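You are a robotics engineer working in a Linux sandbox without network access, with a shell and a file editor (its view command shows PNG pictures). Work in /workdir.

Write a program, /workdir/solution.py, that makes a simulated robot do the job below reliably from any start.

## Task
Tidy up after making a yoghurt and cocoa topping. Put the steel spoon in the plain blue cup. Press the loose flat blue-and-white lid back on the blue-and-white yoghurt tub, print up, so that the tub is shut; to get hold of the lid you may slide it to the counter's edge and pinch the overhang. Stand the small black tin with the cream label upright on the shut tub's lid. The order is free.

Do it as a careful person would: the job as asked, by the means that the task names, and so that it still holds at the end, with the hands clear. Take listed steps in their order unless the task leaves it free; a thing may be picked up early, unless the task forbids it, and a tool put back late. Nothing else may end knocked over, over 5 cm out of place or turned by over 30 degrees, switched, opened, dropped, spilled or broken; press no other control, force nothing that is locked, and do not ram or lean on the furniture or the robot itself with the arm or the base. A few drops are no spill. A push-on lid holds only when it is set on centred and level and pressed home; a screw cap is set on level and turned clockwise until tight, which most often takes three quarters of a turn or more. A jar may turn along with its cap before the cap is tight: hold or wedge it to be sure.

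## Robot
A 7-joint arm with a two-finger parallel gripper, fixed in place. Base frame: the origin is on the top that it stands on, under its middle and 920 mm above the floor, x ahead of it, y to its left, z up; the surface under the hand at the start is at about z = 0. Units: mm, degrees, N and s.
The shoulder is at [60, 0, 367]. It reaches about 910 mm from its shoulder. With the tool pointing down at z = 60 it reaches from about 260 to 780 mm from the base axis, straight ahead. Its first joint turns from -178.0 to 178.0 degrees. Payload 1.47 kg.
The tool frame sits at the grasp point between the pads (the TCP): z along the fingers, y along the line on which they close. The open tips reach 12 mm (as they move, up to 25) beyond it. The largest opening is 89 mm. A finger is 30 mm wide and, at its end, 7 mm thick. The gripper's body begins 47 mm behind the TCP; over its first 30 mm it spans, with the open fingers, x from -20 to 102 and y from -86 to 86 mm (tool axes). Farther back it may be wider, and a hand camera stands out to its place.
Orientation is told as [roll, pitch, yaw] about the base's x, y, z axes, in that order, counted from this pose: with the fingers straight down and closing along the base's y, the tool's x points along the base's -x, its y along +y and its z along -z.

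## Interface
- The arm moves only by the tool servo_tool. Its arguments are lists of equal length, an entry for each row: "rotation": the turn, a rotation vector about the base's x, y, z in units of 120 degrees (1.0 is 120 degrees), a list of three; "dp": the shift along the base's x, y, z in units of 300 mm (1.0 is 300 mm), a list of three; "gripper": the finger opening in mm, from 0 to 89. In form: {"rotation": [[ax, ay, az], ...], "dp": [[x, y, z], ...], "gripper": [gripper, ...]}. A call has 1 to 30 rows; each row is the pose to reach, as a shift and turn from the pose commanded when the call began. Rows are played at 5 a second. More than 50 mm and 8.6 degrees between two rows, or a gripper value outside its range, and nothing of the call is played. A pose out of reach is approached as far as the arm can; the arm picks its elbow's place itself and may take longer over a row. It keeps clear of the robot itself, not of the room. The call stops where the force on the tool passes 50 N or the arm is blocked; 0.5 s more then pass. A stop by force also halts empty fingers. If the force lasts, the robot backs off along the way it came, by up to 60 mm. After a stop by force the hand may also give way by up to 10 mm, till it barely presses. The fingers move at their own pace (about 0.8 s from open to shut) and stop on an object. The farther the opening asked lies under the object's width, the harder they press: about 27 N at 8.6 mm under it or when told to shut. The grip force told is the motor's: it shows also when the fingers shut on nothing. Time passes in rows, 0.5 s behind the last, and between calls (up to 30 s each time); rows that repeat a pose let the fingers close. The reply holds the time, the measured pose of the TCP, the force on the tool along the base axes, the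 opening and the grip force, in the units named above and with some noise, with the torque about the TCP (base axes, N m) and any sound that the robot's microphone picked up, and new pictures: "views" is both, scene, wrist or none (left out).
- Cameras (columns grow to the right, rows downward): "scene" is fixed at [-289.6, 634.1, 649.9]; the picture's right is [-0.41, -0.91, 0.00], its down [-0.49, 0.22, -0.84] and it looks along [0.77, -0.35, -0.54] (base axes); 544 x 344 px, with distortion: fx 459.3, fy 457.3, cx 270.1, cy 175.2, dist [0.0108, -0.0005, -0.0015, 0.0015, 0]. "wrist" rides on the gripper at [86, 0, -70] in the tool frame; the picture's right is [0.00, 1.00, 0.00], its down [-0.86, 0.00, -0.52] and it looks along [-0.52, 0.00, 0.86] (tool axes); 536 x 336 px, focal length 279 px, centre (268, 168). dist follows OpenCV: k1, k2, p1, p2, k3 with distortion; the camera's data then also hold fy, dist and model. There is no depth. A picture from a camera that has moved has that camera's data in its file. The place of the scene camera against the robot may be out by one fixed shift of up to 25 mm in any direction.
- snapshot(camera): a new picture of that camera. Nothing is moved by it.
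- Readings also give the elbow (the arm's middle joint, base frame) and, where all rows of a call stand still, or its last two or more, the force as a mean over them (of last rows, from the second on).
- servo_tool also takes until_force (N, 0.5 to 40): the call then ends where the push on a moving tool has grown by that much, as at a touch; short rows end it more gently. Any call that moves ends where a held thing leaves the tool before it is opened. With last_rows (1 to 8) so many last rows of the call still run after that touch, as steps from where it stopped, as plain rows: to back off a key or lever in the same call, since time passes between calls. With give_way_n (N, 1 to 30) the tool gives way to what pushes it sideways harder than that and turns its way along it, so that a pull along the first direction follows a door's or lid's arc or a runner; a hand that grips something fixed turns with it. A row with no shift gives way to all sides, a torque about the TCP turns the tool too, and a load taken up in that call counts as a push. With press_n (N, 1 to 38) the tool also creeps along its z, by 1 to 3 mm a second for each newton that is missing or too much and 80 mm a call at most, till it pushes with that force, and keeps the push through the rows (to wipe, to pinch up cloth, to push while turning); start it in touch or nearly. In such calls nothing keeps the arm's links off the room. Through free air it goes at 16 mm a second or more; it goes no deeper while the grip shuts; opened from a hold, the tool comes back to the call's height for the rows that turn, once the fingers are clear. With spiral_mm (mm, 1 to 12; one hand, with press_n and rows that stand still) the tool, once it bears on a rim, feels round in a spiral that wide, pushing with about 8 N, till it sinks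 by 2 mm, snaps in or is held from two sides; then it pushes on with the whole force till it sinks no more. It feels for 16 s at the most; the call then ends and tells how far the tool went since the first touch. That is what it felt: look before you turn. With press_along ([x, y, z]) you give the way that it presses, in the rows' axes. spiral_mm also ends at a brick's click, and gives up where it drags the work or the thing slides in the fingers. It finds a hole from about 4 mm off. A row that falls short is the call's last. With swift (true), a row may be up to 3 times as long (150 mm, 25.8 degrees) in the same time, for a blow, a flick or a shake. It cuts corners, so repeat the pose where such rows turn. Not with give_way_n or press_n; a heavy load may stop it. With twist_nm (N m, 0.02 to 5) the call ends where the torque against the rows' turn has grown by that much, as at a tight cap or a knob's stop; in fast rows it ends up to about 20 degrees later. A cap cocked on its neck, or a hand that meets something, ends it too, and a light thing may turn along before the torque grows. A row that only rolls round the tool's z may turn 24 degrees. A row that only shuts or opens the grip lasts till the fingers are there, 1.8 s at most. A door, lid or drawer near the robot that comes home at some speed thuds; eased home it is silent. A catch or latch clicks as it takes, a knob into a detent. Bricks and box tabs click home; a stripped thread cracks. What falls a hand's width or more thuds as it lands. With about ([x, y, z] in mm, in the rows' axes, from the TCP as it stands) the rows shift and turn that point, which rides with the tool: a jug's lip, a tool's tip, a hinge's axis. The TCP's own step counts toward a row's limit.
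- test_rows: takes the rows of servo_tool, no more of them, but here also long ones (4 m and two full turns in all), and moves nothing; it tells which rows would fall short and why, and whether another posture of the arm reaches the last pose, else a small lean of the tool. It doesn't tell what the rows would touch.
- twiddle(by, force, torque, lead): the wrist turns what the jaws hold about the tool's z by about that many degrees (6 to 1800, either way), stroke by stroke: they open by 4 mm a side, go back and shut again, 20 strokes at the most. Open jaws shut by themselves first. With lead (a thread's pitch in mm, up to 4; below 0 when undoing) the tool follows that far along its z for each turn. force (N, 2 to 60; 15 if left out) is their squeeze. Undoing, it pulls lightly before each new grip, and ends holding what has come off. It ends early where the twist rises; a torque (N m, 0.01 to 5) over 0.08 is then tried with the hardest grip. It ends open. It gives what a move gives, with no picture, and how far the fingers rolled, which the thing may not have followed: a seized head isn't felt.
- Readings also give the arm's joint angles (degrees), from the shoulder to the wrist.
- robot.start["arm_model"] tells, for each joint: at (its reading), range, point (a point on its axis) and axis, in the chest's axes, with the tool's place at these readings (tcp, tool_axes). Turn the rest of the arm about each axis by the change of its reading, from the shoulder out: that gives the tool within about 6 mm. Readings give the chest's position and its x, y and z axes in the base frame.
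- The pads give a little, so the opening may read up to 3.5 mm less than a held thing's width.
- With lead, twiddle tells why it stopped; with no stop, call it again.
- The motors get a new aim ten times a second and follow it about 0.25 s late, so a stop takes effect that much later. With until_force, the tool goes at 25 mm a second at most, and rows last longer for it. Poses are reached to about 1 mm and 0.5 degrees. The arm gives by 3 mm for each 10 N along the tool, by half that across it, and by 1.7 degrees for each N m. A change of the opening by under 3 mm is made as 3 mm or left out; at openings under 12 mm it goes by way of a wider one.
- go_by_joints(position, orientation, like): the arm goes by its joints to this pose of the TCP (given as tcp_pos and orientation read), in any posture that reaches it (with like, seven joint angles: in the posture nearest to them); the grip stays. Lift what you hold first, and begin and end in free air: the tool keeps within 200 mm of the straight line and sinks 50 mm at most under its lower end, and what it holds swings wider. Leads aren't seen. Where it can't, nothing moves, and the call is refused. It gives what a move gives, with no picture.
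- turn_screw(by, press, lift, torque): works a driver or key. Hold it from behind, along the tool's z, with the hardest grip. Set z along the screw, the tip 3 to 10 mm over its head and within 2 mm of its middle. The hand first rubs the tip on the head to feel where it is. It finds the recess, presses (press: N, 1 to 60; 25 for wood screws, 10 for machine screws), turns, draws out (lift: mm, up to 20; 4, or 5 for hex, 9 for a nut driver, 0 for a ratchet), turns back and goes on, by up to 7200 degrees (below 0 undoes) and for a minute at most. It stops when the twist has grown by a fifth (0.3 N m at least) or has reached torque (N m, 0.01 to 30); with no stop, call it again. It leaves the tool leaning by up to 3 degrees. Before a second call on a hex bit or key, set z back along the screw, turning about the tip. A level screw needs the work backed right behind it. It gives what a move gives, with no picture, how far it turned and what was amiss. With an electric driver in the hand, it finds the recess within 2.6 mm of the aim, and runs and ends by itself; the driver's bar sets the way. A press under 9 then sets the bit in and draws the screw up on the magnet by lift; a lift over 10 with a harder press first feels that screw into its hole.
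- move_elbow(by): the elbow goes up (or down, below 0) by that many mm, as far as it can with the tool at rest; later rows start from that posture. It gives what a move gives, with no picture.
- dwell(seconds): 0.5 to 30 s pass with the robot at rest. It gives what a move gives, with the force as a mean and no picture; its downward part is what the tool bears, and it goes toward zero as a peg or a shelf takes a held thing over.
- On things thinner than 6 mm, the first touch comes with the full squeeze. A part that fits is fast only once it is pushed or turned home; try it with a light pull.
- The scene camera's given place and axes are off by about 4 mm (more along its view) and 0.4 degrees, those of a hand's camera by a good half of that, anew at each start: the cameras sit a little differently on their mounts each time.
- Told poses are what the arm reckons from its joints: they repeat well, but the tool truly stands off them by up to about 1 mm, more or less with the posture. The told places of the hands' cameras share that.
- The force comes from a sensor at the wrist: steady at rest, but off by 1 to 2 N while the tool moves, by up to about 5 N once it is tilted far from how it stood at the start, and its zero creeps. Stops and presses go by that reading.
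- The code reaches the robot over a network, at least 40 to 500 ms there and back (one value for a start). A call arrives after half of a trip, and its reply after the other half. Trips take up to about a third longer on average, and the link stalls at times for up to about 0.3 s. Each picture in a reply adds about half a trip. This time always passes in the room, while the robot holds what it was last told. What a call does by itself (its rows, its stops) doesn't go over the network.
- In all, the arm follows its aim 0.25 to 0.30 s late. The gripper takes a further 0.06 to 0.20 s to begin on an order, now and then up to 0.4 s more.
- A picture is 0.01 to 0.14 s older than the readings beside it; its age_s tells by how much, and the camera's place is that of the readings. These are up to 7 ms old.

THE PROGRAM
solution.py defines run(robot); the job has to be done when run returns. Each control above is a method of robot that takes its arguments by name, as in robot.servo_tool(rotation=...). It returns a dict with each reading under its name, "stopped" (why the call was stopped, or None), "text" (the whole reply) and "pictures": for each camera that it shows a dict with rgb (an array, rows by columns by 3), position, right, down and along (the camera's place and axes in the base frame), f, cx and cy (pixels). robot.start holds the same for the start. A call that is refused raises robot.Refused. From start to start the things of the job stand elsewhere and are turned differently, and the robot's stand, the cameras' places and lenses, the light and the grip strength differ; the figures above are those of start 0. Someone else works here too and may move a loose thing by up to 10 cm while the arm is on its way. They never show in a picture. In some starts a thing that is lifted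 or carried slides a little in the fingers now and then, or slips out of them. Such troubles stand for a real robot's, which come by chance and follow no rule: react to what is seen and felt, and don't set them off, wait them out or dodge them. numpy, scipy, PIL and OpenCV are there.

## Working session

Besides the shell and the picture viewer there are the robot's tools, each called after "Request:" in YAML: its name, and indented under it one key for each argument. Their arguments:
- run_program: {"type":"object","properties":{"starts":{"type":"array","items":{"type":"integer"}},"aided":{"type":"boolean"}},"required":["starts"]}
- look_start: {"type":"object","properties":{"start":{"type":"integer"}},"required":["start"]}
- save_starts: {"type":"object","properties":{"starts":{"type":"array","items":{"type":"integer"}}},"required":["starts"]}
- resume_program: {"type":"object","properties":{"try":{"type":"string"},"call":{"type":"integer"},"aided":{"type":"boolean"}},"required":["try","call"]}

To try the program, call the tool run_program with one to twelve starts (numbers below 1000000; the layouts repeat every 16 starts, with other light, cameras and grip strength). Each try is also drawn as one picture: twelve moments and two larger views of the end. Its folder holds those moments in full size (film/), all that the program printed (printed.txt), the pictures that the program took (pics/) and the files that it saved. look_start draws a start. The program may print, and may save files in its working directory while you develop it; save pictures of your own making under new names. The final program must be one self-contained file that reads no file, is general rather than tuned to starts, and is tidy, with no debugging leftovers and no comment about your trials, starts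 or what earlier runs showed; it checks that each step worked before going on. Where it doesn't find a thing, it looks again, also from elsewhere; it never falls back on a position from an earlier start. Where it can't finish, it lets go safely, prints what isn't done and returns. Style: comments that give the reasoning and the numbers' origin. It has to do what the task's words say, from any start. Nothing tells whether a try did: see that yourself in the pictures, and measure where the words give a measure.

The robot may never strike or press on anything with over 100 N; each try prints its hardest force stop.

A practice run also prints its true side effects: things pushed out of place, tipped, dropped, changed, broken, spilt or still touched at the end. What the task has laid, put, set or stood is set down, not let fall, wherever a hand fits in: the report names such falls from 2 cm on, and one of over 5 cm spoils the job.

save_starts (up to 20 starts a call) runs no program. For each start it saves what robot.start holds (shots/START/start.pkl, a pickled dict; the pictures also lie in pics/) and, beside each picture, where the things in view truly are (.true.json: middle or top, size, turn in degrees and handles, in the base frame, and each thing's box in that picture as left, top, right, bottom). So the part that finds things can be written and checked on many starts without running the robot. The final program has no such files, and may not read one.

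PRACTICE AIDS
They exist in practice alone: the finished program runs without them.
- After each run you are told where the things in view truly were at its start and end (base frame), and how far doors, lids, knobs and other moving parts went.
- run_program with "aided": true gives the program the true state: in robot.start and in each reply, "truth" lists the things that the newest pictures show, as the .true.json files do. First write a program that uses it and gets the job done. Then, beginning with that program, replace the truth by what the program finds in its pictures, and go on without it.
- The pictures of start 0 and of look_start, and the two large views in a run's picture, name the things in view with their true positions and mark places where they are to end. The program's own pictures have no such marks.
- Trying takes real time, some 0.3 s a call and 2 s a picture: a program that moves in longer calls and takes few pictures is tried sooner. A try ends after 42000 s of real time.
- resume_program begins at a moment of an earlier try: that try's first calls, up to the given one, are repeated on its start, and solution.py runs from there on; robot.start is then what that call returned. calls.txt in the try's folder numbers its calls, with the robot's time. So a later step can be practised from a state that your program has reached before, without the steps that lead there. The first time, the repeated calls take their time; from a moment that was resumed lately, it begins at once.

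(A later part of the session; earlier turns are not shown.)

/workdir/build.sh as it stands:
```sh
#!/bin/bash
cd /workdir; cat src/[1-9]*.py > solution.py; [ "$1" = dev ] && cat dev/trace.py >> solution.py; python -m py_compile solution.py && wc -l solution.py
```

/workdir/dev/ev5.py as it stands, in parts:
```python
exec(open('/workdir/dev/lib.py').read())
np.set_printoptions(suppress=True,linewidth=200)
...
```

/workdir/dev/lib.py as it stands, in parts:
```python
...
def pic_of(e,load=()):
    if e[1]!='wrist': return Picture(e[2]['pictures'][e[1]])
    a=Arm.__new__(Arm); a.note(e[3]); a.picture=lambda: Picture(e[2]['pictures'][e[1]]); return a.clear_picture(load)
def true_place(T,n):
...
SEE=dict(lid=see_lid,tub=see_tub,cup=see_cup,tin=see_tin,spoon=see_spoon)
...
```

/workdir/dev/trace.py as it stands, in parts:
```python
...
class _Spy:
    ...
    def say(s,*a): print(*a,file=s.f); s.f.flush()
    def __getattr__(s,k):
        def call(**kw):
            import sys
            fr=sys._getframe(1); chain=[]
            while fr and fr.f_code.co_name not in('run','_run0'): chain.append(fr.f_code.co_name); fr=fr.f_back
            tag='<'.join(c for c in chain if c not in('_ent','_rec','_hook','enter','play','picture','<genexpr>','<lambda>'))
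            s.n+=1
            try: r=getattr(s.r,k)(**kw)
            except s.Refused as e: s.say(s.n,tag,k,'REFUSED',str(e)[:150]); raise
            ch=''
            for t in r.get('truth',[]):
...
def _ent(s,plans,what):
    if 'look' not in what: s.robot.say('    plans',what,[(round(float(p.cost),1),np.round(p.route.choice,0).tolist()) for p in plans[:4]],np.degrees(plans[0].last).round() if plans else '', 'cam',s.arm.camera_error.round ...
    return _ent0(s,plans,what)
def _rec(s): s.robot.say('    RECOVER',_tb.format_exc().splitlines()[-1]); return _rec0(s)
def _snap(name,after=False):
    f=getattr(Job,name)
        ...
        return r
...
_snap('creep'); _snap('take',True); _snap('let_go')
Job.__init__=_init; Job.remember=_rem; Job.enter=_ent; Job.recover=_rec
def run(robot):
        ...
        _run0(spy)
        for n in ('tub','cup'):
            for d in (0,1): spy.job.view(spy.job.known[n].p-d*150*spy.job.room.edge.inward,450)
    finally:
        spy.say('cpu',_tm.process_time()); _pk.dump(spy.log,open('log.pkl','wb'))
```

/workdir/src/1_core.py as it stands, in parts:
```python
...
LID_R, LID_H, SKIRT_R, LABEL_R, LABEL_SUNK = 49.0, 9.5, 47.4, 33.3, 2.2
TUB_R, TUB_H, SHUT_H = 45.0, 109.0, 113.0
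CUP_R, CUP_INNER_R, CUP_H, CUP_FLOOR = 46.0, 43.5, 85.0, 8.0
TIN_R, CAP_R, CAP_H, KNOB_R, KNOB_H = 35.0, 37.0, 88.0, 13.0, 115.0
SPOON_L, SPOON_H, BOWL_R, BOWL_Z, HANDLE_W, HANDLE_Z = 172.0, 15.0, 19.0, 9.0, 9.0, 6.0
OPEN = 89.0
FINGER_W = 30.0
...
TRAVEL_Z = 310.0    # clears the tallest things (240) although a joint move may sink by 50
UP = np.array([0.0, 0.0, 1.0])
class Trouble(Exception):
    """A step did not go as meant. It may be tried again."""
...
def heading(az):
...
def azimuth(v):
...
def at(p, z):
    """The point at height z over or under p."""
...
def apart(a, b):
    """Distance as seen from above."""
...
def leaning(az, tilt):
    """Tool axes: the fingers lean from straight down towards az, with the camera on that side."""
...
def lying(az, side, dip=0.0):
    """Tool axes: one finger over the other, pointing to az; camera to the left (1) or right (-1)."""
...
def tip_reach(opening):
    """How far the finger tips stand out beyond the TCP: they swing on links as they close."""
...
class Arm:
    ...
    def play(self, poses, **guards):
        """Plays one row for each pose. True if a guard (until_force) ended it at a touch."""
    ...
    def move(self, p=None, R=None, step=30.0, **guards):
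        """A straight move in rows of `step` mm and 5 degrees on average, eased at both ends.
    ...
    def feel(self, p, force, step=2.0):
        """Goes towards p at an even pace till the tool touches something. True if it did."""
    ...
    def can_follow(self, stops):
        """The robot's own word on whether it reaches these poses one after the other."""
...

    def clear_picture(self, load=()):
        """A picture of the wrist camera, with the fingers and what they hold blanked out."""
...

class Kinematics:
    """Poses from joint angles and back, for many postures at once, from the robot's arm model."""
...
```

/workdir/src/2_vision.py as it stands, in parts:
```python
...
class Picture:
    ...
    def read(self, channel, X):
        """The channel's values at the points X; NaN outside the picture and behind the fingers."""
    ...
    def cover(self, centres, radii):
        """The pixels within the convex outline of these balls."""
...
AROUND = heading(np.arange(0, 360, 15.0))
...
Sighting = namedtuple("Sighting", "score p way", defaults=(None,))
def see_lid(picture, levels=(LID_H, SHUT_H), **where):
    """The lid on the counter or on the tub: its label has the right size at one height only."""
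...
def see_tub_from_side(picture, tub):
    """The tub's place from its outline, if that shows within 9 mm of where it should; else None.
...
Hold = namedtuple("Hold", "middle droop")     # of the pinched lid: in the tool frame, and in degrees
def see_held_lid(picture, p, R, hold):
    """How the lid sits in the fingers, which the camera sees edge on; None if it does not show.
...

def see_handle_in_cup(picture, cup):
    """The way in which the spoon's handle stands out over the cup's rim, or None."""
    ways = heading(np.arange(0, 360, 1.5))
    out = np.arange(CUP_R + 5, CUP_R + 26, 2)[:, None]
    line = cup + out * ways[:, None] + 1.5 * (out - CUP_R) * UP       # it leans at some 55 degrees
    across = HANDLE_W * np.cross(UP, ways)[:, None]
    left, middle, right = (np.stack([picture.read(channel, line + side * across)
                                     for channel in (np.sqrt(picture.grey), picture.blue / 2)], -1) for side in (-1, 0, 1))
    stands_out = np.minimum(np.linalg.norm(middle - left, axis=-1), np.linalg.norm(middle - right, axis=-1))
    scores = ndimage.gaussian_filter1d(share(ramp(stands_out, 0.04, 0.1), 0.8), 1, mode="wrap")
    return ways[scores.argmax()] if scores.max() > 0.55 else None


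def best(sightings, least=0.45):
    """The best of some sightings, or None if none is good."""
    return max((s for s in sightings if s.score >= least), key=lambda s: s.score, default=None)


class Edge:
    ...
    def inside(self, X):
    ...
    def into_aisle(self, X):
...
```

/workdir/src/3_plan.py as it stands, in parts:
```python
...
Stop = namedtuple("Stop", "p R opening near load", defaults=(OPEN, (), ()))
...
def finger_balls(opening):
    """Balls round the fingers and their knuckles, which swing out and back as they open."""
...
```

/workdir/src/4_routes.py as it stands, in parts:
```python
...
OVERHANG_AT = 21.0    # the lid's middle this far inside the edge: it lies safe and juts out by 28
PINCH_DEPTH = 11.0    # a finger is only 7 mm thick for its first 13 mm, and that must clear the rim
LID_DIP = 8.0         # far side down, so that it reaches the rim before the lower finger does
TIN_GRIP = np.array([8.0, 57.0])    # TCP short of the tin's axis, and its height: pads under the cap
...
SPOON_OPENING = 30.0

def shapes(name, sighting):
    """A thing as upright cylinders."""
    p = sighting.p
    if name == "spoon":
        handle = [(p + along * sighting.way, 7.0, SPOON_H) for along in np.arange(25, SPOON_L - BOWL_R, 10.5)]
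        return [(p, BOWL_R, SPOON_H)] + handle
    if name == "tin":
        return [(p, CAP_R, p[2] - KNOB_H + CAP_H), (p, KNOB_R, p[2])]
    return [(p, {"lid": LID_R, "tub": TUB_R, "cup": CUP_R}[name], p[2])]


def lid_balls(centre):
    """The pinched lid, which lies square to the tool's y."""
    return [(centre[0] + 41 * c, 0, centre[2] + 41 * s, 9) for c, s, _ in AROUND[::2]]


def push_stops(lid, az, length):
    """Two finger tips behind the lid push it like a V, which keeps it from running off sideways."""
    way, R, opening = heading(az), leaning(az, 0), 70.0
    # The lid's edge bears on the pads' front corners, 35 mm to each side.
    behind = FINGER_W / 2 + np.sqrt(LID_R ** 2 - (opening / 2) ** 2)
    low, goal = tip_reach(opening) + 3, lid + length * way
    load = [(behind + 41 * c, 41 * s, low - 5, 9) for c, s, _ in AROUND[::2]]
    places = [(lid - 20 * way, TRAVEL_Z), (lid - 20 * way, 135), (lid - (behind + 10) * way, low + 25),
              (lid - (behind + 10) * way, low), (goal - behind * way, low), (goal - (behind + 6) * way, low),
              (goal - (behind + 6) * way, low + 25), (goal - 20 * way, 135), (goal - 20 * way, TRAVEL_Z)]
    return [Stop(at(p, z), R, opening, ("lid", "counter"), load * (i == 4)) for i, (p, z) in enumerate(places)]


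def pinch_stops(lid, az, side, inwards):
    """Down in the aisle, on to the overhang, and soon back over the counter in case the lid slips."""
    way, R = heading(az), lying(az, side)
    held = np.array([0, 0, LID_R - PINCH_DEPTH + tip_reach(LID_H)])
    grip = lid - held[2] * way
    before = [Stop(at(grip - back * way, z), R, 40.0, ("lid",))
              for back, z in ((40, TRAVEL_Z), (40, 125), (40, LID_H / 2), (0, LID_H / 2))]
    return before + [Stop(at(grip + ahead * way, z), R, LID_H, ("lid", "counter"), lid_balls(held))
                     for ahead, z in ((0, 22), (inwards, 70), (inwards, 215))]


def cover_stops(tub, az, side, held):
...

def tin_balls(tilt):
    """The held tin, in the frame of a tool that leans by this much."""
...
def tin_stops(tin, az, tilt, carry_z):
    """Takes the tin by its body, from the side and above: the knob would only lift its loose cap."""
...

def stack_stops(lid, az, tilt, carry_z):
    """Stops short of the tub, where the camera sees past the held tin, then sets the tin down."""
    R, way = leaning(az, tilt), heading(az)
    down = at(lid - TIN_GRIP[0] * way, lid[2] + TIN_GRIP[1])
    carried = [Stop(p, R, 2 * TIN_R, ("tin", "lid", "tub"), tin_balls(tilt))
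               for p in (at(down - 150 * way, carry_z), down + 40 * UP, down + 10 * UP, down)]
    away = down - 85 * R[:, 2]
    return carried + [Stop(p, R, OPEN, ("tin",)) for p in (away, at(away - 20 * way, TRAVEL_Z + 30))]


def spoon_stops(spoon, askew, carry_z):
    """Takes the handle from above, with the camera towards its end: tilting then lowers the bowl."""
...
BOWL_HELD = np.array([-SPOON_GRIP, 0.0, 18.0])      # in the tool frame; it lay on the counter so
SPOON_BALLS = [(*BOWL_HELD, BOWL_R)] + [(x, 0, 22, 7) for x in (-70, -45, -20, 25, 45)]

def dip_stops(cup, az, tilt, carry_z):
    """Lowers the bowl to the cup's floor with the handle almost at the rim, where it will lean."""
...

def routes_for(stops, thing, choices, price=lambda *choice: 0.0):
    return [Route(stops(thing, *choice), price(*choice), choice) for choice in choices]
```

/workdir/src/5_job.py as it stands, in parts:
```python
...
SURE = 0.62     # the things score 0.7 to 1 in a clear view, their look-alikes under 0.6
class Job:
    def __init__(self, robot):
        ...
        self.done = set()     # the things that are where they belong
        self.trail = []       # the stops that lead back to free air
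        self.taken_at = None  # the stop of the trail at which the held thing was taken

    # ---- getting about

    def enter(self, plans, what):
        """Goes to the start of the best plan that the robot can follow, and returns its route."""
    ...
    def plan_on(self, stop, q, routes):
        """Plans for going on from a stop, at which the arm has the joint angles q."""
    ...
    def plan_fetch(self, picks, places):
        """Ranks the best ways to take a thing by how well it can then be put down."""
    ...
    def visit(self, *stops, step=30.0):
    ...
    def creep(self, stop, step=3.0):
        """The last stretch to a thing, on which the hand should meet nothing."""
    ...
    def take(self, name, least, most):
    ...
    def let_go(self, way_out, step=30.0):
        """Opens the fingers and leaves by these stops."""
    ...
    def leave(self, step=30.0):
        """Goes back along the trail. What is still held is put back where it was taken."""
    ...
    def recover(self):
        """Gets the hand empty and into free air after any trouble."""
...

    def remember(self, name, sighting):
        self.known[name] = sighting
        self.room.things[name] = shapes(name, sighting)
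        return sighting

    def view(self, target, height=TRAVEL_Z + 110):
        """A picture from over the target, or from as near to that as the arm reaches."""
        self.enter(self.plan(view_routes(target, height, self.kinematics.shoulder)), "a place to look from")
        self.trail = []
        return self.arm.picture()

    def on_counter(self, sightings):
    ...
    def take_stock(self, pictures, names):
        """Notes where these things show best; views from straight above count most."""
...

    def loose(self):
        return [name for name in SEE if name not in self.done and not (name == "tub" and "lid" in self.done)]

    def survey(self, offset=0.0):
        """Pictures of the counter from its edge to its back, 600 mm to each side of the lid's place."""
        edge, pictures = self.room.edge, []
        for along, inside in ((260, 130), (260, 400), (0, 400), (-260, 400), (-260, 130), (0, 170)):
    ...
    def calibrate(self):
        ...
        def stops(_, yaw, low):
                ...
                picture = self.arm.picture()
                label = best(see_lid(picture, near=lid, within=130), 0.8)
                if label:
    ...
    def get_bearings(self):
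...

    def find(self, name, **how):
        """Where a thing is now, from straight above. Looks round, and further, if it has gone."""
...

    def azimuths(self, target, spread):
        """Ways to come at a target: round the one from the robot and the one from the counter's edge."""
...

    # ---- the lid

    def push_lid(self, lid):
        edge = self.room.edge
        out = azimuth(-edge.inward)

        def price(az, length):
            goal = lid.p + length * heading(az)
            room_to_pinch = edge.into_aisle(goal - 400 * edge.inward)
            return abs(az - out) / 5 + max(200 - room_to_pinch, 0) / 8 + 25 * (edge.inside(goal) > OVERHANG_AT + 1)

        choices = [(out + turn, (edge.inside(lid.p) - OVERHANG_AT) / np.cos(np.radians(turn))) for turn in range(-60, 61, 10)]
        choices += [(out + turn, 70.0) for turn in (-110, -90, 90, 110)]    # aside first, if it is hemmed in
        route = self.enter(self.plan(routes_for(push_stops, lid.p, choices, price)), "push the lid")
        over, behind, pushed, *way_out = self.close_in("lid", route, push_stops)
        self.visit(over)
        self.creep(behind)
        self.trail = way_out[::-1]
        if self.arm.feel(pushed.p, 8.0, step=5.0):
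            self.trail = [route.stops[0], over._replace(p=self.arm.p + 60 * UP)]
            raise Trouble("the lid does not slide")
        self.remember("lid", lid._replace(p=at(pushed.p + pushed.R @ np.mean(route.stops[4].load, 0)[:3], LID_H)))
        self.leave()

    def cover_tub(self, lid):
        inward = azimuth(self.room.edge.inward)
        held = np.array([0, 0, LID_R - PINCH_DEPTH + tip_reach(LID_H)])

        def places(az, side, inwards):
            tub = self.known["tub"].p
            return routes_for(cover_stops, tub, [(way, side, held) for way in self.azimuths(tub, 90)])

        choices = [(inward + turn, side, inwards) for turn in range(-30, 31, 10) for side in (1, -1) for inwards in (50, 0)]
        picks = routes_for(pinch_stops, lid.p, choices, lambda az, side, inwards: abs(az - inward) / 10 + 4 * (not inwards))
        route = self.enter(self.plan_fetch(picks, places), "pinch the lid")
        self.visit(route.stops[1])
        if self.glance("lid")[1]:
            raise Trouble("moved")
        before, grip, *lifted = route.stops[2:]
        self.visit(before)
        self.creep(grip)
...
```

```bash
cd /workdir && python - <<'E'
from dev.sub import sub
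sub('src/1_core.py',[
(("    def clear_picture","class Kinematics"),'''    def clear_picture(self):
        """A picture of the wrist camera, with the fingers blanked out."""
        picture, balls = self.picture(), np.array(finger_balls(self.width))
        for finger in (balls[0::2], balls[1::2]):
            hidden = picture.cover(self.p + finger[:, :3] @ self.R.T, finger[:, 3] + 1.5)
            picture.grey[hidden] = picture.blue[hidden] = np.nan
        return picture


'''),
])
sub('dev/lib.py',[("a.clear_picture(load)","a.clear_picture()")])
sub('src/2_vision.py',[
(("def see_handle_in_cup","def best(s"),'''def see_handle_in_cup(picture, cup):
    """The way in which the spoon's handle stands out over the cup's rim, or None.

    The handle differs from what shows on both sides of it by 0.3 or more; glare does by 0.05.
    """
    ways, out = heading(np.arange(360.0))[:, None], np.arange(4, 31, 2)[:, None]
    scores = []
    for slope in (1.2, 1.5, 1.9):       # it leans at 50 to 62 degrees
        line = cup + (CUP_R + out) * ways + slope * out * UP
        left, middle, right = (np.array([picture.read(channel, line + aside * np.cross(UP, ways))
                                         for channel in (np.sqrt(picture.grey), picture.blue / 2)]) for aside in (-7.5, 0, 7.5))
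        stands_out = np.sqrt(np.maximum(((middle - left) * (middle - right)).sum(0), 0))
        scores.append(np.percentile(np.nan_to_num(stands_out), 35, axis=1))
    scores = np.max(scores, 0)
    return ways[scores.argmax(), 0] if scores.max() > 0.11 else None


'''),
])
sub('src/4_routes.py',[
(("def shapes","def tin_balls"),'''def shapes(name, sighting):
    """A thing as upright cylinders. A cup with a way has the spoon leaning that way in it."""
    p = sighting.p
    if name == "spoon":
        handle = [(p + along * sighting.way, 7.0, SPOON_H) for along in np.arange(25, SPOON_L - BOWL_R, 10.5)]
        return [(p, BOWL_R, SPOON_H)] + handle
    if name == "tin":
        return [(p, CAP_R, p[2] - KNOB_H + CAP_H), (p, KNOB_R, p[2])]
    if name == "cup" and sighting.way is not None:
        return [(p, CUP_R, CUP_H)] + [(p + (CUP_R + out) * sighting.way, 10.0, CUP_H + 15 + 1.5 * out) for out in (0, 12, 24, 36)]
    return [(p, {"lid": LID_R, "tub": TUB_R, "cup": CUP_R}[name], p[2])]


def lid_balls(hold):
    """The pinched lid, which lies about square to the tool's y."""
    return [hold.middle.tolist()[:0] + [*(hold.middle + [41 * c, 0, 41 * s]), 9] for c, s, _ in AROUND[::2]]


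def push_stops(lid, az, length, lean):
    """Two finger tips behind the lid push it like a V, which keeps it from running off sideways.

    Leaning over the lid takes the hand's body away from whatever stands behind it.
    """
    way, upright, R, opening = heading(az), leaning(az, 0), leaning(az, -lean), 70.0
    # The pads' front corners run 3 mm over the counter and bear on the lid 35 mm to each side.
    behind = np.sqrt(LID_R ** 2 - (opening / 2) ** 2) + (LID_H - 3) * np.tan(np.radians(lean))
    start = at(lid - behind * way, 3) - R @ [FINGER_W / 2, 0, tip_reach(opening)]
    load = [(*((at(lid, 5) + 41 * side - start) @ R), 9) for side in AROUND[::2]]
    goal, back = start + length * way, (6 + lean / 4) * way
    low = [(start - 8 * way - 25 * R[:, 2], ()), (start - 8 * way, ()), (goal, load), (goal - back, ()), (goal - back + 25 * UP, ())]
    before, after = ([Stop(at(p - 20 * way, z), upright, opening) for z in (TRAVEL_Z, 135)] for p in (lid, lid + length * way))
    return before + [Stop(p, R, opening, ("lid", "counter"), balls) for p, balls in low] + after[::-1]


MEANT_HOLD = Hold(np.array([0, 0, LID_R - PINCH_DEPTH + tip_reach(LID_H)]), 0.0)


def pinch_stops(lid, az, side, inwards):
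    """Down in the aisle, on to the overhang, and soon back over the counter in case the lid slips."""
    way, R = heading(az), lying(az, side)
    grip = lid - R @ MEANT_HOLD.middle
    before = [Stop(at(grip - back * way, z), R, 40.0, ("lid",))
              for back, z in ((40, TRAVEL_Z), (40, 125), (40, LID_H / 2), (0, LID_H / 2))]
    return before + [Stop(at(grip + ahead * way, z), R, LID_H, ("lid", "counter"), lid_balls(MEANT_HOLD))
                     for ahead, z in ((0, 22), (inwards, 70), (inwards, 215))]


def cover_stops(tub, az, side, hold):
    """The lid comes down dipping and a little too far, and is drawn back till its far skirt is
    about to bear on the rim. The lower finger is then drawn out from under the near side."""
    way, level, dipping = heading(az), lying(az, side), lying(az, side, LID_DIP - hold.droop)
    # At this height the far skirt is 2.5 mm under the rim and the lower finger 2 mm over it.
    low = TUB_H - 2.5 + LID_H / 2 + LID_R * np.sin(np.radians(LID_DIP))
    carried = [Stop(at(tub + ahead * way, z) - R @ hold.middle, R, LID_H, ("lid", "tub"), lid_balls(hold))
               for ahead, z, R in ((-100, 215, level), (0, 185, level), (3.5, low + 20, dipping),
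                                   (3.5, low, dipping), (1.0, low, dipping))]
    free = carried[-1].p + 2.3 * UP     # half of the fingers' opening: the lower one stays where it is
    return carried + [Stop(p, dipping, 14.0, ("lid", "tub"))
                      for p in (free, free - 28 * way, free - 45 * way + 40 * UP, at(free - 60 * way, TRAVEL_Z))]


def press_stops(lid, az, tilt):
    """The lowest edge of the shut finger tips comes down on the lid's middle."""
    R = leaning(az, tilt)
    touch = lid - R @ [-FINGER_W / 2, 0, tip_reach(0)]
    back = heading(az) * tilt
    return [Stop(p, R, 0.0, ("lid", "tub")) for p in (at(touch - 2 * back, TRAVEL_Z), touch + 70 * UP - back, touch + 10 * UP, touch - 8 * UP)]


'''.replace("hold.middle.tolist()[:0] + [*(hold.middle + [41 * c, 0, 41 * s]), 9]","(*(hold.middle + [41 * c, 0, 41 * s]), 9)")),
(("def stack_stops","def spoon_stops"),'''def stack_stops(lid, az, tilt, carry_z):
    """Sets the tin down on the lid's middle, and draws the open fingers back along themselves."""
    R, way = leaning(az, tilt), heading(az)
    down = at(lid - TIN_GRIP[0] * way, lid[2] + TIN_GRIP[1])
    carried = [Stop(p, R, 2 * TIN_R, ("tin", "lid", "tub"), tin_balls(tilt))
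               for p in (at(down - 60 * way, carry_z), down + 45 * UP, down)]
    away = down - 85 * R[:, 2]
    return carried + [Stop(p, R, OPEN, ("tin",)) for p in (away, at(away - 20 * way, TRAVEL_Z + 30))]


'''),
(("def dip_stops","def routes_for"),'''def dip_stops(cup, az, tilt, aside, carry_z):
    """Stops short and aside, where the camera sees the cup past the spoon. Then lowers the bowl to
    the cup's floor, with the handle almost at the rim, where it will lean."""
    R, way = leaning(az, tilt), heading(az)
    down = at(cup - 5 * way, CUP_FLOOR + BOWL_R) - R @ BOWL_HELD
    carried = [Stop(p, R, 4.0, ("spoon", "cup"), SPOON_BALLS)
               for p in (at(down - 130 * way + aside * R[:, 1], carry_z), down + 100 * UP + 5 * way, down + 25 * UP, down)]
    away = down - 45 * R[:, 2]
    return carried + [Stop(p, R, SPOON_OPENING, ("spoon",)) for p in (away, at(away - 30 * way, TRAVEL_Z))]


'''),
])
s=open('src/5_job.py').read().replace("self.arm.picture()","self.arm.clear_picture()"); open('src/5_job.py','w').write(s)
sub('src/5_job.py',[
("        self.trail = []       # the stops","        self.missed = {}      # name -> where a close look failed to show it\n        self.trail = []       # the stops"),
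('''        self.trail = []
        return self.arm.clear_picture()
''','''        self.trail, self.last_view = [], self.arm.clear_picture()
        return self.last_view
'''),
("        self.taken_at = None  # the stop of the trail at which the held thing was taken\n","        self.taken_at = None  # the stop of the trail at which the held thing was taken\n        self.last_view = None\n"),
(("    def remember","    def view"),'''    def remember(self, name, sighting):
        self.known[name] = sighting
        self.room.things[name] = shapes(name, sighting)
        if name == "lid" and self.covered() and ("tub" not in self.known or apart(self.known["tub"].p, sighting.p) > 15):
            self.remember("tub", Sighting(sighting.score, at(sighting.p, TUB_H)))
        return sighting

    def covered(self):
        return "lid" in self.known and self.known["lid"].p[2] > TUB_H

'''),
(("    def loose","    def survey"),'''    def loose(self):
        """The things that are still to be kept track of."""
        settled = self.done | ({"tub"} if self.covered() else set()) | ({"cup"} if "spoon" in self.done else set())
        return [name for name in SEE if name not in settled]

'''),
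(("    def find","    def azimuths"),'''    def find(self, name):
        """Where a thing is now, from straight above. Looks round, and further, if it has gone."""
        offsets = [0, 120, -120]
        for _ in range(8):
            if name in self.known:
                aim = self.known[name].p
                picture = self.view(aim, max(TRAVEL_Z + 110, aim[2] + 250))
                seen = best(self.on_counter(SEE[name](picture)), SURE)
                self.take_stock([picture], [other for other in self.loose() if other != name])
                if seen and np.linalg.norm(self.remember(name, seen).p - aim) < 40:
                    return seen
                if seen:
                    continue
                del self.known[name]
                self.room.things.pop(name, None)
            if not offsets:
                break
            self.take_stock(self.survey(offsets.pop(0)), {name, *self.loose()})
        raise Trouble(f"the {name} is nowhere to be seen")

    def confirm(self, name, seen):
        """Takes in what a close look showed of a thing that should be where it was.

        If it does not show, the step starts over from above. Should it then be found at the same
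        place, it is only hidden from this side, and the look from above holds.
        """
        before = self.known[name]
        if seen is None:
            if name in self.missed and apart(self.missed[name], before.p) < 6:
                return before
            self.missed[name] = before.p
            raise Trouble(f"the {name} is not where it was")
        self.remember(name, seen)
        if apart(seen.p, before.p) > 10 or (seen.way is not None and seen.way @ before.way < 0.98):
            raise Trouble(f"the {name} has been moved")
        return seen

    def glance(self, name):
        return self.confirm(name, best(SEE[name](self.arm.clear_picture(), near=self.known[name].p, within=130)))

    def carry(self, routes, what):
        """Carries what is held to the first stop of the best route from here, and gives its choice."""
        here = self.trail[-1]._replace(p=self.arm.p, R=self.arm.R)
        for plan in self.plan_on(here, self.arm.q, routes)[:10]:
            if self.arm.can_follow(plan.route.stops[1:]):
                self.visit(plan.route.stops[1], step=20.0)
                return plan.route.choice
        raise Trouble(f"there is no clear way to {what}")

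'''),
(("    # ---- the lid",None),'''    # ---- the lid

    def push_lid(self, lid):
        edge = self.room.edge
        out = azimuth(-edge.inward)

        def price(az, length, lean):
            goal = lid.p + length * heading(az)
            room_to_pinch = edge.into_aisle(goal - 400 * edge.inward)
            return abs(az - out) / 5 + lean / 8 + max(200 - room_to_pinch, 0) / 8 + 25 * (edge.inside(goal) > OVERHANG_AT + 1)

        pushes = [(out + turn, (edge.inside(lid.p) - OVERHANG_AT) / np.cos(np.radians(turn))) for turn in range(-60, 61, 10)]
        pushes += [(out + turn, 70.0) for turn in (-110, -90, 90, 110)]    # aside first, if it is hemmed in
        choices = [(*push, lean) for push in pushes for lean in (0, 14, 28)]
        route = self.enter(self.plan(routes_for(push_stops, lid.p, choices, price)), "push the lid")
        self.visit(route.stops[1])
        lid = self.glance("lid")
        over, behind, pushed, *way_out = push_stops(lid.p, *route.choice)[2:]
        self.visit(over)
        self.creep(behind)
        if self.arm.feel(pushed.p, 8.0, step=5.0):
            self.trail[2:] = [over._replace(p=self.arm.p + 60 * UP)]
            raise Trouble("the lid does not slide")
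        self.remember("lid", lid._replace(p=lid.p + route.choice[1] * heading(route.choice[0])))
        self.trail = way_out[::-1]
        self.leave()

    def sight_hold(self, picture, hold):
        """How the lid sits in the fingers now: it may have drooped or slid."""
        hold = see_held_lid(picture, self.arm.p, self.arm.R, hold)
        if hold is None or hold.droop > 20 or hold.middle[2] > MEANT_HOLD.middle[2] + PINCH_DEPTH - 2:
            raise Trouble("the lid sits badly in the fingers")
        return hold

    def cover_tub(self, lid):
        inward = azimuth(self.room.edge.inward)

        def places(az, side, inwards, hold=MEANT_HOLD):
            tub = self.known["tub"].p
            return routes_for(cover_stops, tub, [(way, side, hold) for way in self.azimuths(tub, 90)])

        choices = [(inward + turn, side, inwards) for turn in range(-30, 31, 10) for side in (1, -1) for inwards in (50, 0)]
        picks = routes_for(pinch_stops, lid.p, choices, lambda az, side, inwards: abs(az - inward) / 10 + 4 * (not inwards))
        route = self.enter(self.plan_fetch(picks, places), "pinch the lid")
        _, look, before, grip, *lifted = route.stops
        self.visit(look)
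        self.glance("lid")      # a check only: this view is too flat to aim by
        self.visit(before)
        self.creep(grip)
        self.take("lid", 6.0, 12.0)
        self.visit(*lifted, step=15.0)
        del self.room.things["lid"]
        hold = self.sight_hold(self.arm.picture(), MEANT_HOLD)
        az, side, _ = self.carry(places(*route.choice, hold), "the tub")
        # Lid and tub are measured in the same picture, so that the camera's errors cancel.
        for stage in (1, 2):
            self.visit(cover_stops(self.known["tub"].p, az, side, hold)[stage], step=15.0)
            picture = self.arm.picture()
            hold, tub = self.sight_hold(picture, hold), see_tub_from_side(picture, self.known["tub"].p)
            tub = self.confirm("tub", None if tub is None else Sighting(1.0, tub))
        over, low, hooked, free, *way_out = cover_stops(tub.p, az, side, hold)[2:]
        self.visit(over)
        self.creep(low)
        self.arm.move(hooked.p, hooked.R, step=1.0)
        self.arm.opening = free.opening
        self.arm.move(free.p, free.R, step=1.0)
        self.remember("lid", Sighting(1.0, at(tub.p, SHUT_H)))
        self.let_go(way_out, step=4.0)

    def press_lid(self, lid):
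        choices = [(az, tilt) for az in self.azimuths(lid.p, 90)[::2] for tilt in (10, 20, 30, 40)]
        route = self.enter(self.plan(routes_for(press_stops, lid.p, choices, lambda az, tilt: tilt / 15)), "press the lid")
        _, high, over, under = route.stops
        self.visit(high, over)
        if not self.arm.feel(under.p, 3.0):
            raise Trouble("the lid is not on the tub")
        for force in (15, 25, 32, 38):
            self.arm.play([(self.arm.p, self.arm.R)] * 8, press_n=force, press_along=[0, 0, -1], give_way_n=1)
            if "snap" in self.arm.reply.get("heard", ""):
                self.done.add("lid")
                break
        self.arm.move(self.arm.p + 35 * UP)
        self.trail.pop()
        self.leave()

    def shut_tub(self):
        for _ in range(8):
            lid = self.find("lid")
            if self.covered():
                self.press_lid(lid)
            elif self.room.edge.inside(lid.p) > OVERHANG_AT + 5:
                self.push_lid(lid)
            else:
                self.find("tub")
                self.cover_tub(lid)
            if "lid" in self.done:
                return

    # ---- the spoon

    def spoon_in_cup(self):
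        cup = self.find("cup")
        way = see_handle_in_cup(self.last_view, cup.p)
        if way is not None:
            self.remember("cup", cup._replace(way=way))
            self.room.things.pop("spoon", None)
            self.done.add("spoon")
        return way is not None

    def stow_spoon(self):
        if self.spoon_in_cup():
            return
        spoon, cup = self.find("spoon"), self.known["cup"].p

        def price(az, tilt, aside, carry_z):    # the handle is best left pointing away from later work
            later = [self.known[name].p for name in ("tin", "tub") if name in self.known]
            return tilt / 8 + sum(max(220 - apart(cup + 80 * heading(az), place), 0) / 10 for place in later)

        def places(askew, carry_z):
            choices = [(az, tilt, aside, carry_z) for az in self.azimuths(cup, 120)[::2] for tilt in (55, 63) for aside in (-90, 90)]
            return routes_for(dip_stops, cup, choices, price)

        choices = [(askew, z) for askew in (0, -6, 6) for z in (260, 330)]
        picks = routes_for(spoon_stops, spoon, choices, lambda askew, z: abs(askew) + z / 50)
        route = self.enter(self.plan_fetch(picks, places), "the spoon")
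        self.visit(route.stops[1])
        over, grip, lifted = spoon_stops(self.glance("spoon"), *route.choice)[2:]
        self.visit(over)
        # The handle is only 3 mm thick, so the tips first feel for the counter.
        self.arm.feel(grip.p - 3 * UP, 2.5)
        self.visit(grip._replace(p=self.arm.p + 1.2 * UP))
        self.take("spoon", 2.0, 12.0)
        self.visit(lifted, step=20.0)
        del self.room.things["spoon"]
        choice = self.carry(places(*route.choice), "the cup")
        high, over, down, *way_out = dip_stops(self.glance("cup").p, *choice)[1:]
        self.visit(high, step=20.0)
        if self.arm.feel(over.p, 3.0, step=5.0):
            raise Trouble("the spoon did not go into the cup")
        self.arm.feel(down.p - 8 * UP, 1.5)
        self.let_go(way_out, step=15.0)
        if not self.spoon_in_cup():
            raise Trouble("the spoon does not show in the cup")

    # ---- the tin

    def tin_on_tub(self):
        if self.find("tin").p[2] > SHUT_H + KNOB_H / 2:
            self.done.add("tin")
        return "tin" in self.done

    def stand_tin(self):
        if "lid" not in self.done:
            raise Trouble("the tub is not shut")
        if self.tin_on_tub():
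            return
        # The held tin will hide the lid, so that is looked at last of all before.
        lid, tin = self.find("lid").p, self.known["tin"].p

        def places(az, tilt, carry_z):
            return routes_for(stack_stops, lid, [(way, tilt, carry_z) for way in self.azimuths(lid, 90)])

        choices = [(az, tilt, z) for az in self.azimuths(tin, 70) for tilt in (36, 42, 48, 54, 60, 66) for z in (235, 280)]
        picks = routes_for(tin_stops, tin, choices, lambda az, tilt, z: abs(tilt - 48) / 6 + z / 50)
        route = self.enter(self.plan_fetch(picks, places), "the tin")
        for stage in (1, 2):
            self.visit(tin_stops(tin, *route.choice)[stage])
            tin = self.glance("tin").p
        grip, *lifted = tin_stops(tin, *route.choice)[3:]
        self.creep(grip, step=5.0)
        self.take("tin", 64.0, 72.5)
        self.visit(*lifted, step=15.0)
        del self.room.things["tin"]
        over, down, *way_out = stack_stops(lid, *self.carry(places(*route.choice), "the tub"))[1:]
        self.visit(over, step=15.0)
        if not self.arm.feel(down.p - 8 * UP, 2.5):
            raise Trouble("the tin did not come down on the lid")
        self.remember("tin", Sighting(1.0, lid + KNOB_H * UP))
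        self.let_go(way_out, step=15.0)
        if not self.tin_on_tub():
            raise Trouble("the tin does not stand on the tub")


def run(robot):
    job = Job(robot)
    # The tin goes last, so that the arm never has to work beside the tall stack.
    steps = {"lid": job.shut_tub, "spoon": job.stow_spoon, "tin": job.stand_tin}
    for _ in range(6):
        for name, step in steps.items():
            try:
                if job.room.clutter is None:
                    job.get_bearings()
                if name not in job.done:
                    step()
            except (Trouble, robot.Refused) as trouble:
                print(f"{name}: {trouble}")
                job.recover()
    print("done:", sorted(job.done))
'''),
("best(see_lid(picture, near=lid, within=130), 0.8)","best(see_lid(picture, [LID_H], near=lid, within=130), 0.8)"),
])
s=open('dev/trace.py').read()
s=s.replace("np.round(p.route.choice,0).tolist()","np.round(p.route.choice,0).tolist()")
a=s.index("def _snap"); b=s.index("Job.__init__=_init;")
s=s[:a]+'''_sh0=Job.sight_hold
def _sh(s,pic,hold):
    h=_sh0(s,pic,hold); t=s.robot.T['lid'] if s.robot.T else None
    s.robot.say('    hold',h.middle.round(1),h.droop,'' if not t else ('err',(s.arm.p+s.arm.R@h.middle-t['centre']).round(1))); return h
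Job.sight_hold=_sh
'''+s[b:]
s=s.replace('''        for n in ('tub','cup'):
            for d in (0,1): spy.job.view(spy.job.known[n].p-d*150*spy.job.room.edge.inward,450)
''','').replace("'_hook',","'_sh','clear_picture',")
open('dev/trace.py','w').write(s)
E
./build.sh dev
```

```text
1469 solution.py
```

Request:
run_program:
  starts: [33,35,36,37,38,39]
  aided: true

```text
start 33: the program ran to its end; ended at 832 s after 397 calls; force stops 0; side effects: none; picture: runs/033_start33/film.png
truly, at the start (base frame, mm): cupping spoon middle [422.0, 371.0, 7.0], turned 27.0 degrees; bean cup middle [612.0, 502.0, 43.0], turned 25.0 degrees; dairy tub middle [470.0, 505.0, 55.0], turned 0.0 degrees; cocoa tin middle [750.0, 419.0, 43.0], turned 58.0 degrees; lid middle [330.0, 533.0, 5.0], turned -90.0 degrees
truly, at the end (base frame, mm): cupping spoon middle [617.0, 533.0, 73.0], turned -99.0 degrees; bean cup middle [612.0, 502.0, 43.0], turned 25.0 degrees; dairy tub middle [474.0, 523.0, 55.0], turned -1.0 degrees; cocoa tin middle [750.0, 419.0, 43.0], turned 58.0 degrees; lid middle [350.0, 453.0, 5.0], turned -35.0 degrees
truly, parts that move: kettle lid turns from 0 (shut) to 82 (open) degrees: -0 at the start, -0 to -0 on the way, -0 at the end; bottle fridge door turns from 0 (shut) to 100 (open) degrees: 0 at the start, 0 to 0 on the way, 0 at the end; kettle switch turns from 0 (shut) to 14 (open) degrees: -0 at the start, -0 to -0 on the way, -0 at the end
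spoon: the fingers did not close on the spoon
tin: the tub is not shut
lid: the lid is nowhere to be seen
tin: the tub is not shut
lid: the lid is nowhere to be seen
tin: the tub is not shut
lid: the lid is nowhere to be seen
tin: the tub is not shut
lid: the lid is nowhere to be seen
tin: the tub is not shut
lid: the lid is nowhere to be seen
tin: the tub is not shut
done: ['spoon']

start 35: the program ran to its end; ended at 512 s after 247 calls; force stops 0; side effects: none; picture: runs/033_start35/film.png
truly, at the start (base frame, mm): cupping spoon middle [511.0, 55.0, 7.0], turned -117.0 degrees; bean cup middle [595.0, -63.0, 43.0], turned -137.0 degrees; dairy tub middle [820.0, 217.0, 55.0], turned 178.0 degrees; cocoa tin middle [890.0, -137.0, 43.0], turned -85.0 degrees; lid middle [629.0, 162.0, 5.0], turned -135.0 degrees
truly, at the end (base frame, mm): cupping spoon middle [586.0, -95.0, 73.0], turned 74.0 degrees; bean cup middle [595.0, -63.0, 43.0], turned -137.0 degrees; dairy tub middle [820.0, 216.0, 55.0], turned 176.0 degrees; cocoa tin middle [820.0, 217.0, 155.0], turned -72.0 degrees; lid middle [820.0, 216.0, 108.0], turned -117.0 degrees; cocoa tin lid middle [820.0, 217.0, 213.0], turned -72.0 degrees; recipe block middle [1047.0, -14.0, 95.0], turned -135.0 degrees
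truly, parts that move: kettle lid turns from 0 (shut) to 82 (open) degrees: -0 at the start, -0 to -0 on the way, -0 at the end; bottle fridge door turns from 0 (shut) to 100 (open) degrees: 0 at the start, 0 to 0 on the way, 0 at the end; kettle switch turns from 0 (shut) to 14 (open) degrees: -0 at the start, -0 to -0 on the way, -0 at the end
lid: the hand met something on its way
spoon: the cup is not where it was
tin: the tub is not shut
lid: the hand met something on its way
tin: the tub is not shut
done: ['lid', 'spoon', 'tin']

start 36: the program ran to its end; ended at 268 s after 142 calls; force stops 0; side effects: none; picture: runs/033_start36/film.png
truly, at the start (base frame, mm): cupping spoon middle [329.0, 372.0, 7.0], turned -141.0 degrees; bean cup middle [596.0, 342.0, 43.0], turned -89.0 degrees; dairy tub middle [479.0, 636.0, 55.0], turned -52.0 degrees; cocoa tin middle [518.0, 468.0, 43.0], turned 2.0 degrees; lid middle [330.0, 538.0, 5.0], turned -90.0 degrees
truly, at the end (base frame, mm): cupping spoon middle [628.0, 329.0, 75.0], turned 157.0 degrees; bean cup middle [596.0, 342.0, 43.0], turned -89.0 degrees; dairy tub middle [479.0, 638.0, 55.0], turned -49.0 degrees; cocoa tin middle [480.0, 639.0, 155.0], turned 18.0 degrees; lid middle [479.0, 638.0, 108.0], turned -85.0 degrees; cocoa tin lid middle [480.0, 639.0, 213.0], turned 18.0 degrees; recipe block middle [750.0, 730.0, 95.0], turned -90.0 degrees
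truly, parts that move: shop grinder grind dial turns from 0 (shut) to 120 (open) degrees: 60 at the start, 60 to 60 on the way, 60 at the end; kettle switch turns from 0 (shut) to 14 (open) degrees: -0 at the start, -0 to -0 on the way, -0 at the end; kettle lid turns from 0 (shut) to 82 (open) degrees: -0 at the start, -0 to -0 on the way, -0 at the end; bottle fridge door turns from 0 (shut) to 100 (open) degrees: 0 at the start, 0 to 0 on the way, 0 at the end
done: ['lid', 'spoon', 'tin']

start 37: the program ran to its end; ended at 821 s after 322 calls; force stops 0; side effects: none; picture: runs/033_start37/film.png
truly, at the start (base frame, mm): cupping spoon middle [548.0, 468.0, 7.0], turned 175.0 degrees; bean cup middle [403.0, 343.0, 43.0], turned 121.0 degrees; dairy tub middle [438.0, 698.0, 55.0], turned 127.0 degrees; cocoa tin middle [722.0, 450.0, 43.0], turned -55.0 degrees; lid middle [330.0, 541.0, 5.0], turned -90.0 degrees; kettle lid middle [616.0, 105.0, 215.0], turned to -0.0 degrees (shut 0.0, open 82.0); cocoa tin lid middle [722.0, 450.0, 100.0], turned -55.0 degrees; kettle middle [625.0, 78.0, 114.0], turned -70.0 degrees; coffee box middle [750.0, 311.0, 85.0], turned -98.0 degrees; kettle base middle [614.0, 108.0, 12.0], turned -70.0 degrees
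truly, at the end (base frame, mm): cupping spoon middle [432.0, 320.0, 78.0], turned 142.0 degrees; bean cup middle [403.0, 343.0, 43.0], turned 121.0 degrees; dairy tub middle [438.0, 698.0, 55.0], turned 128.0 degrees; cocoa tin middle [722.0, 450.0, 43.0], turned -55.0 degrees; lid middle [607.0, 667.0, 5.0], turned -105.0 degrees; kettle lid middle [616.0, 105.0, 215.0], turned to -0.0 degrees (shut 0.0, open 82.0)
truly, parts that move: kettle lid turns from 0 (shut) to 82 (open) degrees: -0 at the start, -0 to -0 on the way, -0 at the end; kettle switch turns from 0 (shut) to 14 (open) degrees: -0 at the start, -0 to -0 on the way, -0 at the end; bottle fridge door turns from 0 (shut) to 100 (open) degrees: 0 at the start, 0 to 0 on the way, 0 at the end
lid: the lid is nowhere to be seen
tin: the tub is not shut
lid: the lid is nowhere to be seen
tin: the tub is not shut
lid: the lid is nowhere to be seen
tin: the tub is not shut
lid: the lid is nowhere to be seen
tin: the tub is not shut
lid: the lid is nowhere to be seen
tin: the tub is not shut
lid: the lid is nowhere to be seen
tin: the tub is not shut
done: ['spoon']

start 38: the program ran to its end; ended at 406 s after 193 calls; force stops 0; side effects: none; picture: runs/033_start38/film.png
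truly, at the start (base frame, mm): cupping spoon middle [318.0, 356.0, 7.0], turned 86.0 degrees; bean cup middle [455.0, 466.0, 43.0], turned -175.0 degrees; dairy tub middle [430.0, 741.0, 55.0], turned 41.0 degrees; cocoa tin middle [580.0, 424.0, 43.0], turned 10.0 degrees; lid middle [330.0, 533.0, 5.0], turned -90.0 degrees; kettle lid middle [616.0, 97.0, 215.0], turned to -0.0 degrees (shut 0.0, open 82.0); kettle middle [625.0, 70.0, 114.0], turned -70.0 degrees; kettle switch middle [542.0, 15.0, 38.0], turned to -0.0 degrees (shut 0.0, open 14.0); cocoa tin lid middle [580.0, 424.0, 100.0], turned 10.0 degrees; kettle base middle [614.0, 100.0, 12.0], turned -70.0 degrees; coffee box middle [750.0, 303.0, 85.0], turned -98.0 degrees
truly, at the end (base frame, mm): cupping spoon middle [485.0, 478.0, 74.0], turned -155.0 degrees; bean cup middle [455.0, 466.0, 43.0], turned -175.0 degrees; cocoa tin middle [580.0, 424.0, 43.0], turned 10.0 degrees; lid middle [433.0, 742.0, 112.0], turned -66.0 degrees; cocoa tin lid middle [580.0, 424.0, 100.0], turned 10.0 degrees; recipe block middle [750.0, 780.0, 95.0], turned -90.0 degrees
truly, parts that move: kettle lid turns from 0 (shut) to 82 (open) degrees: -0 at the start, -0 to -0 on the way, -0 at the end; kettle switch turns from 0 (shut) to 14 (open) degrees: -0 at the start, -0 to -0 on the way, -0 at the end; bottle fridge door turns from 0 (shut) to 100 (open) degrees: 0 at the start, 0 to 0 on the way, 0 at the end
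lid: stopped in row 8: the arm was blocked; the commanded pose is now the measured one
tin: the tub is not shut
lid: stopped in row 8: the arm was blocked; the commanded pose is now the measured one
tin: the tub is not shut
lid: stopped in row 8: the arm was blocked; the commanded pose is now the measured one
tin: the tub is not shut
lid: stopped in row 8: the arm was blocked; the commanded pose is now the measured one
tin: the tub is not shut
lid: stopped in row 8: the arm was blocked; the commanded pose is now the measured one
tin: the tub is not shut
lid: stopped in row 8: the arm was blocked; the commanded pose is now the measured one
tin: the tub is not shut
done: ['spoon']

start 39: the program ran to its end; ended at 352 s after 159 calls; force stops 0; side effects: none; picture: runs/033_start39/film.png
truly, at the start (base frame, mm): cupping spoon middle [370.0, 331.0, 7.0], turned -90.0 degrees; bean cup middle [538.0, 403.0, 43.0], turned 143.0 degrees; dairy tub middle [421.0, 656.0, 55.0], turned -129.0 degrees; cocoa tin middle [786.0, 419.0, 43.0], turned -160.0 degrees; lid middle [330.0, 471.0, 5.0], turned -90.0 degrees; kettle lid middle [616.0, 35.0, 215.0], turned to -0.0 degrees (shut 0.0, open 82.0); kettle middle [625.0, 8.0, 114.0], turned -70.0 degrees; kettle switch middle [542.0, -47.0, 38.0], turned to -0.0 degrees (shut 0.0, open 14.0)
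truly, at the end (base frame, mm): cupping spoon middle [569.0, 391.0, 75.0], turned 159.0 degrees; bean cup middle [538.0, 403.0, 43.0], turned 143.0 degrees; dairy tub middle [420.0, 658.0, 55.0], turned -127.0 degrees; cocoa tin middle [419.0, 658.0, 155.0], turned -154.0 degrees; lid middle [420.0, 658.0, 108.0], turned -65.0 degrees; cocoa tin lid middle [419.0, 658.0, 213.0], turned -154.0 degrees; coffee box middle [750.0, 241.0, 85.0], turned -98.0 degrees; kettle lid middle [616.0, 35.0, 215.0], turned to -0.0 degrees (shut 0.0, open 82.0)
truly, parts that move: kettle lid turns from 0 (shut) to 82 (open) degrees: -0 at the start, -0 to -0 on the way, -0 at the end; kettle switch turns from 0 (shut) to 14 (open) degrees: -0 at the start, -0 to -0 on the way, -0 at the end; bottle fridge door turns from 0 (shut) to 100 (open) degrees: 0 at the start, 0 to 0 on the way, 0 at the end
spoon: stopped in row 2: the held thing left the tool; the commanded pose is now the measured one
done: ['lid', 'spoon', 'tin']
```

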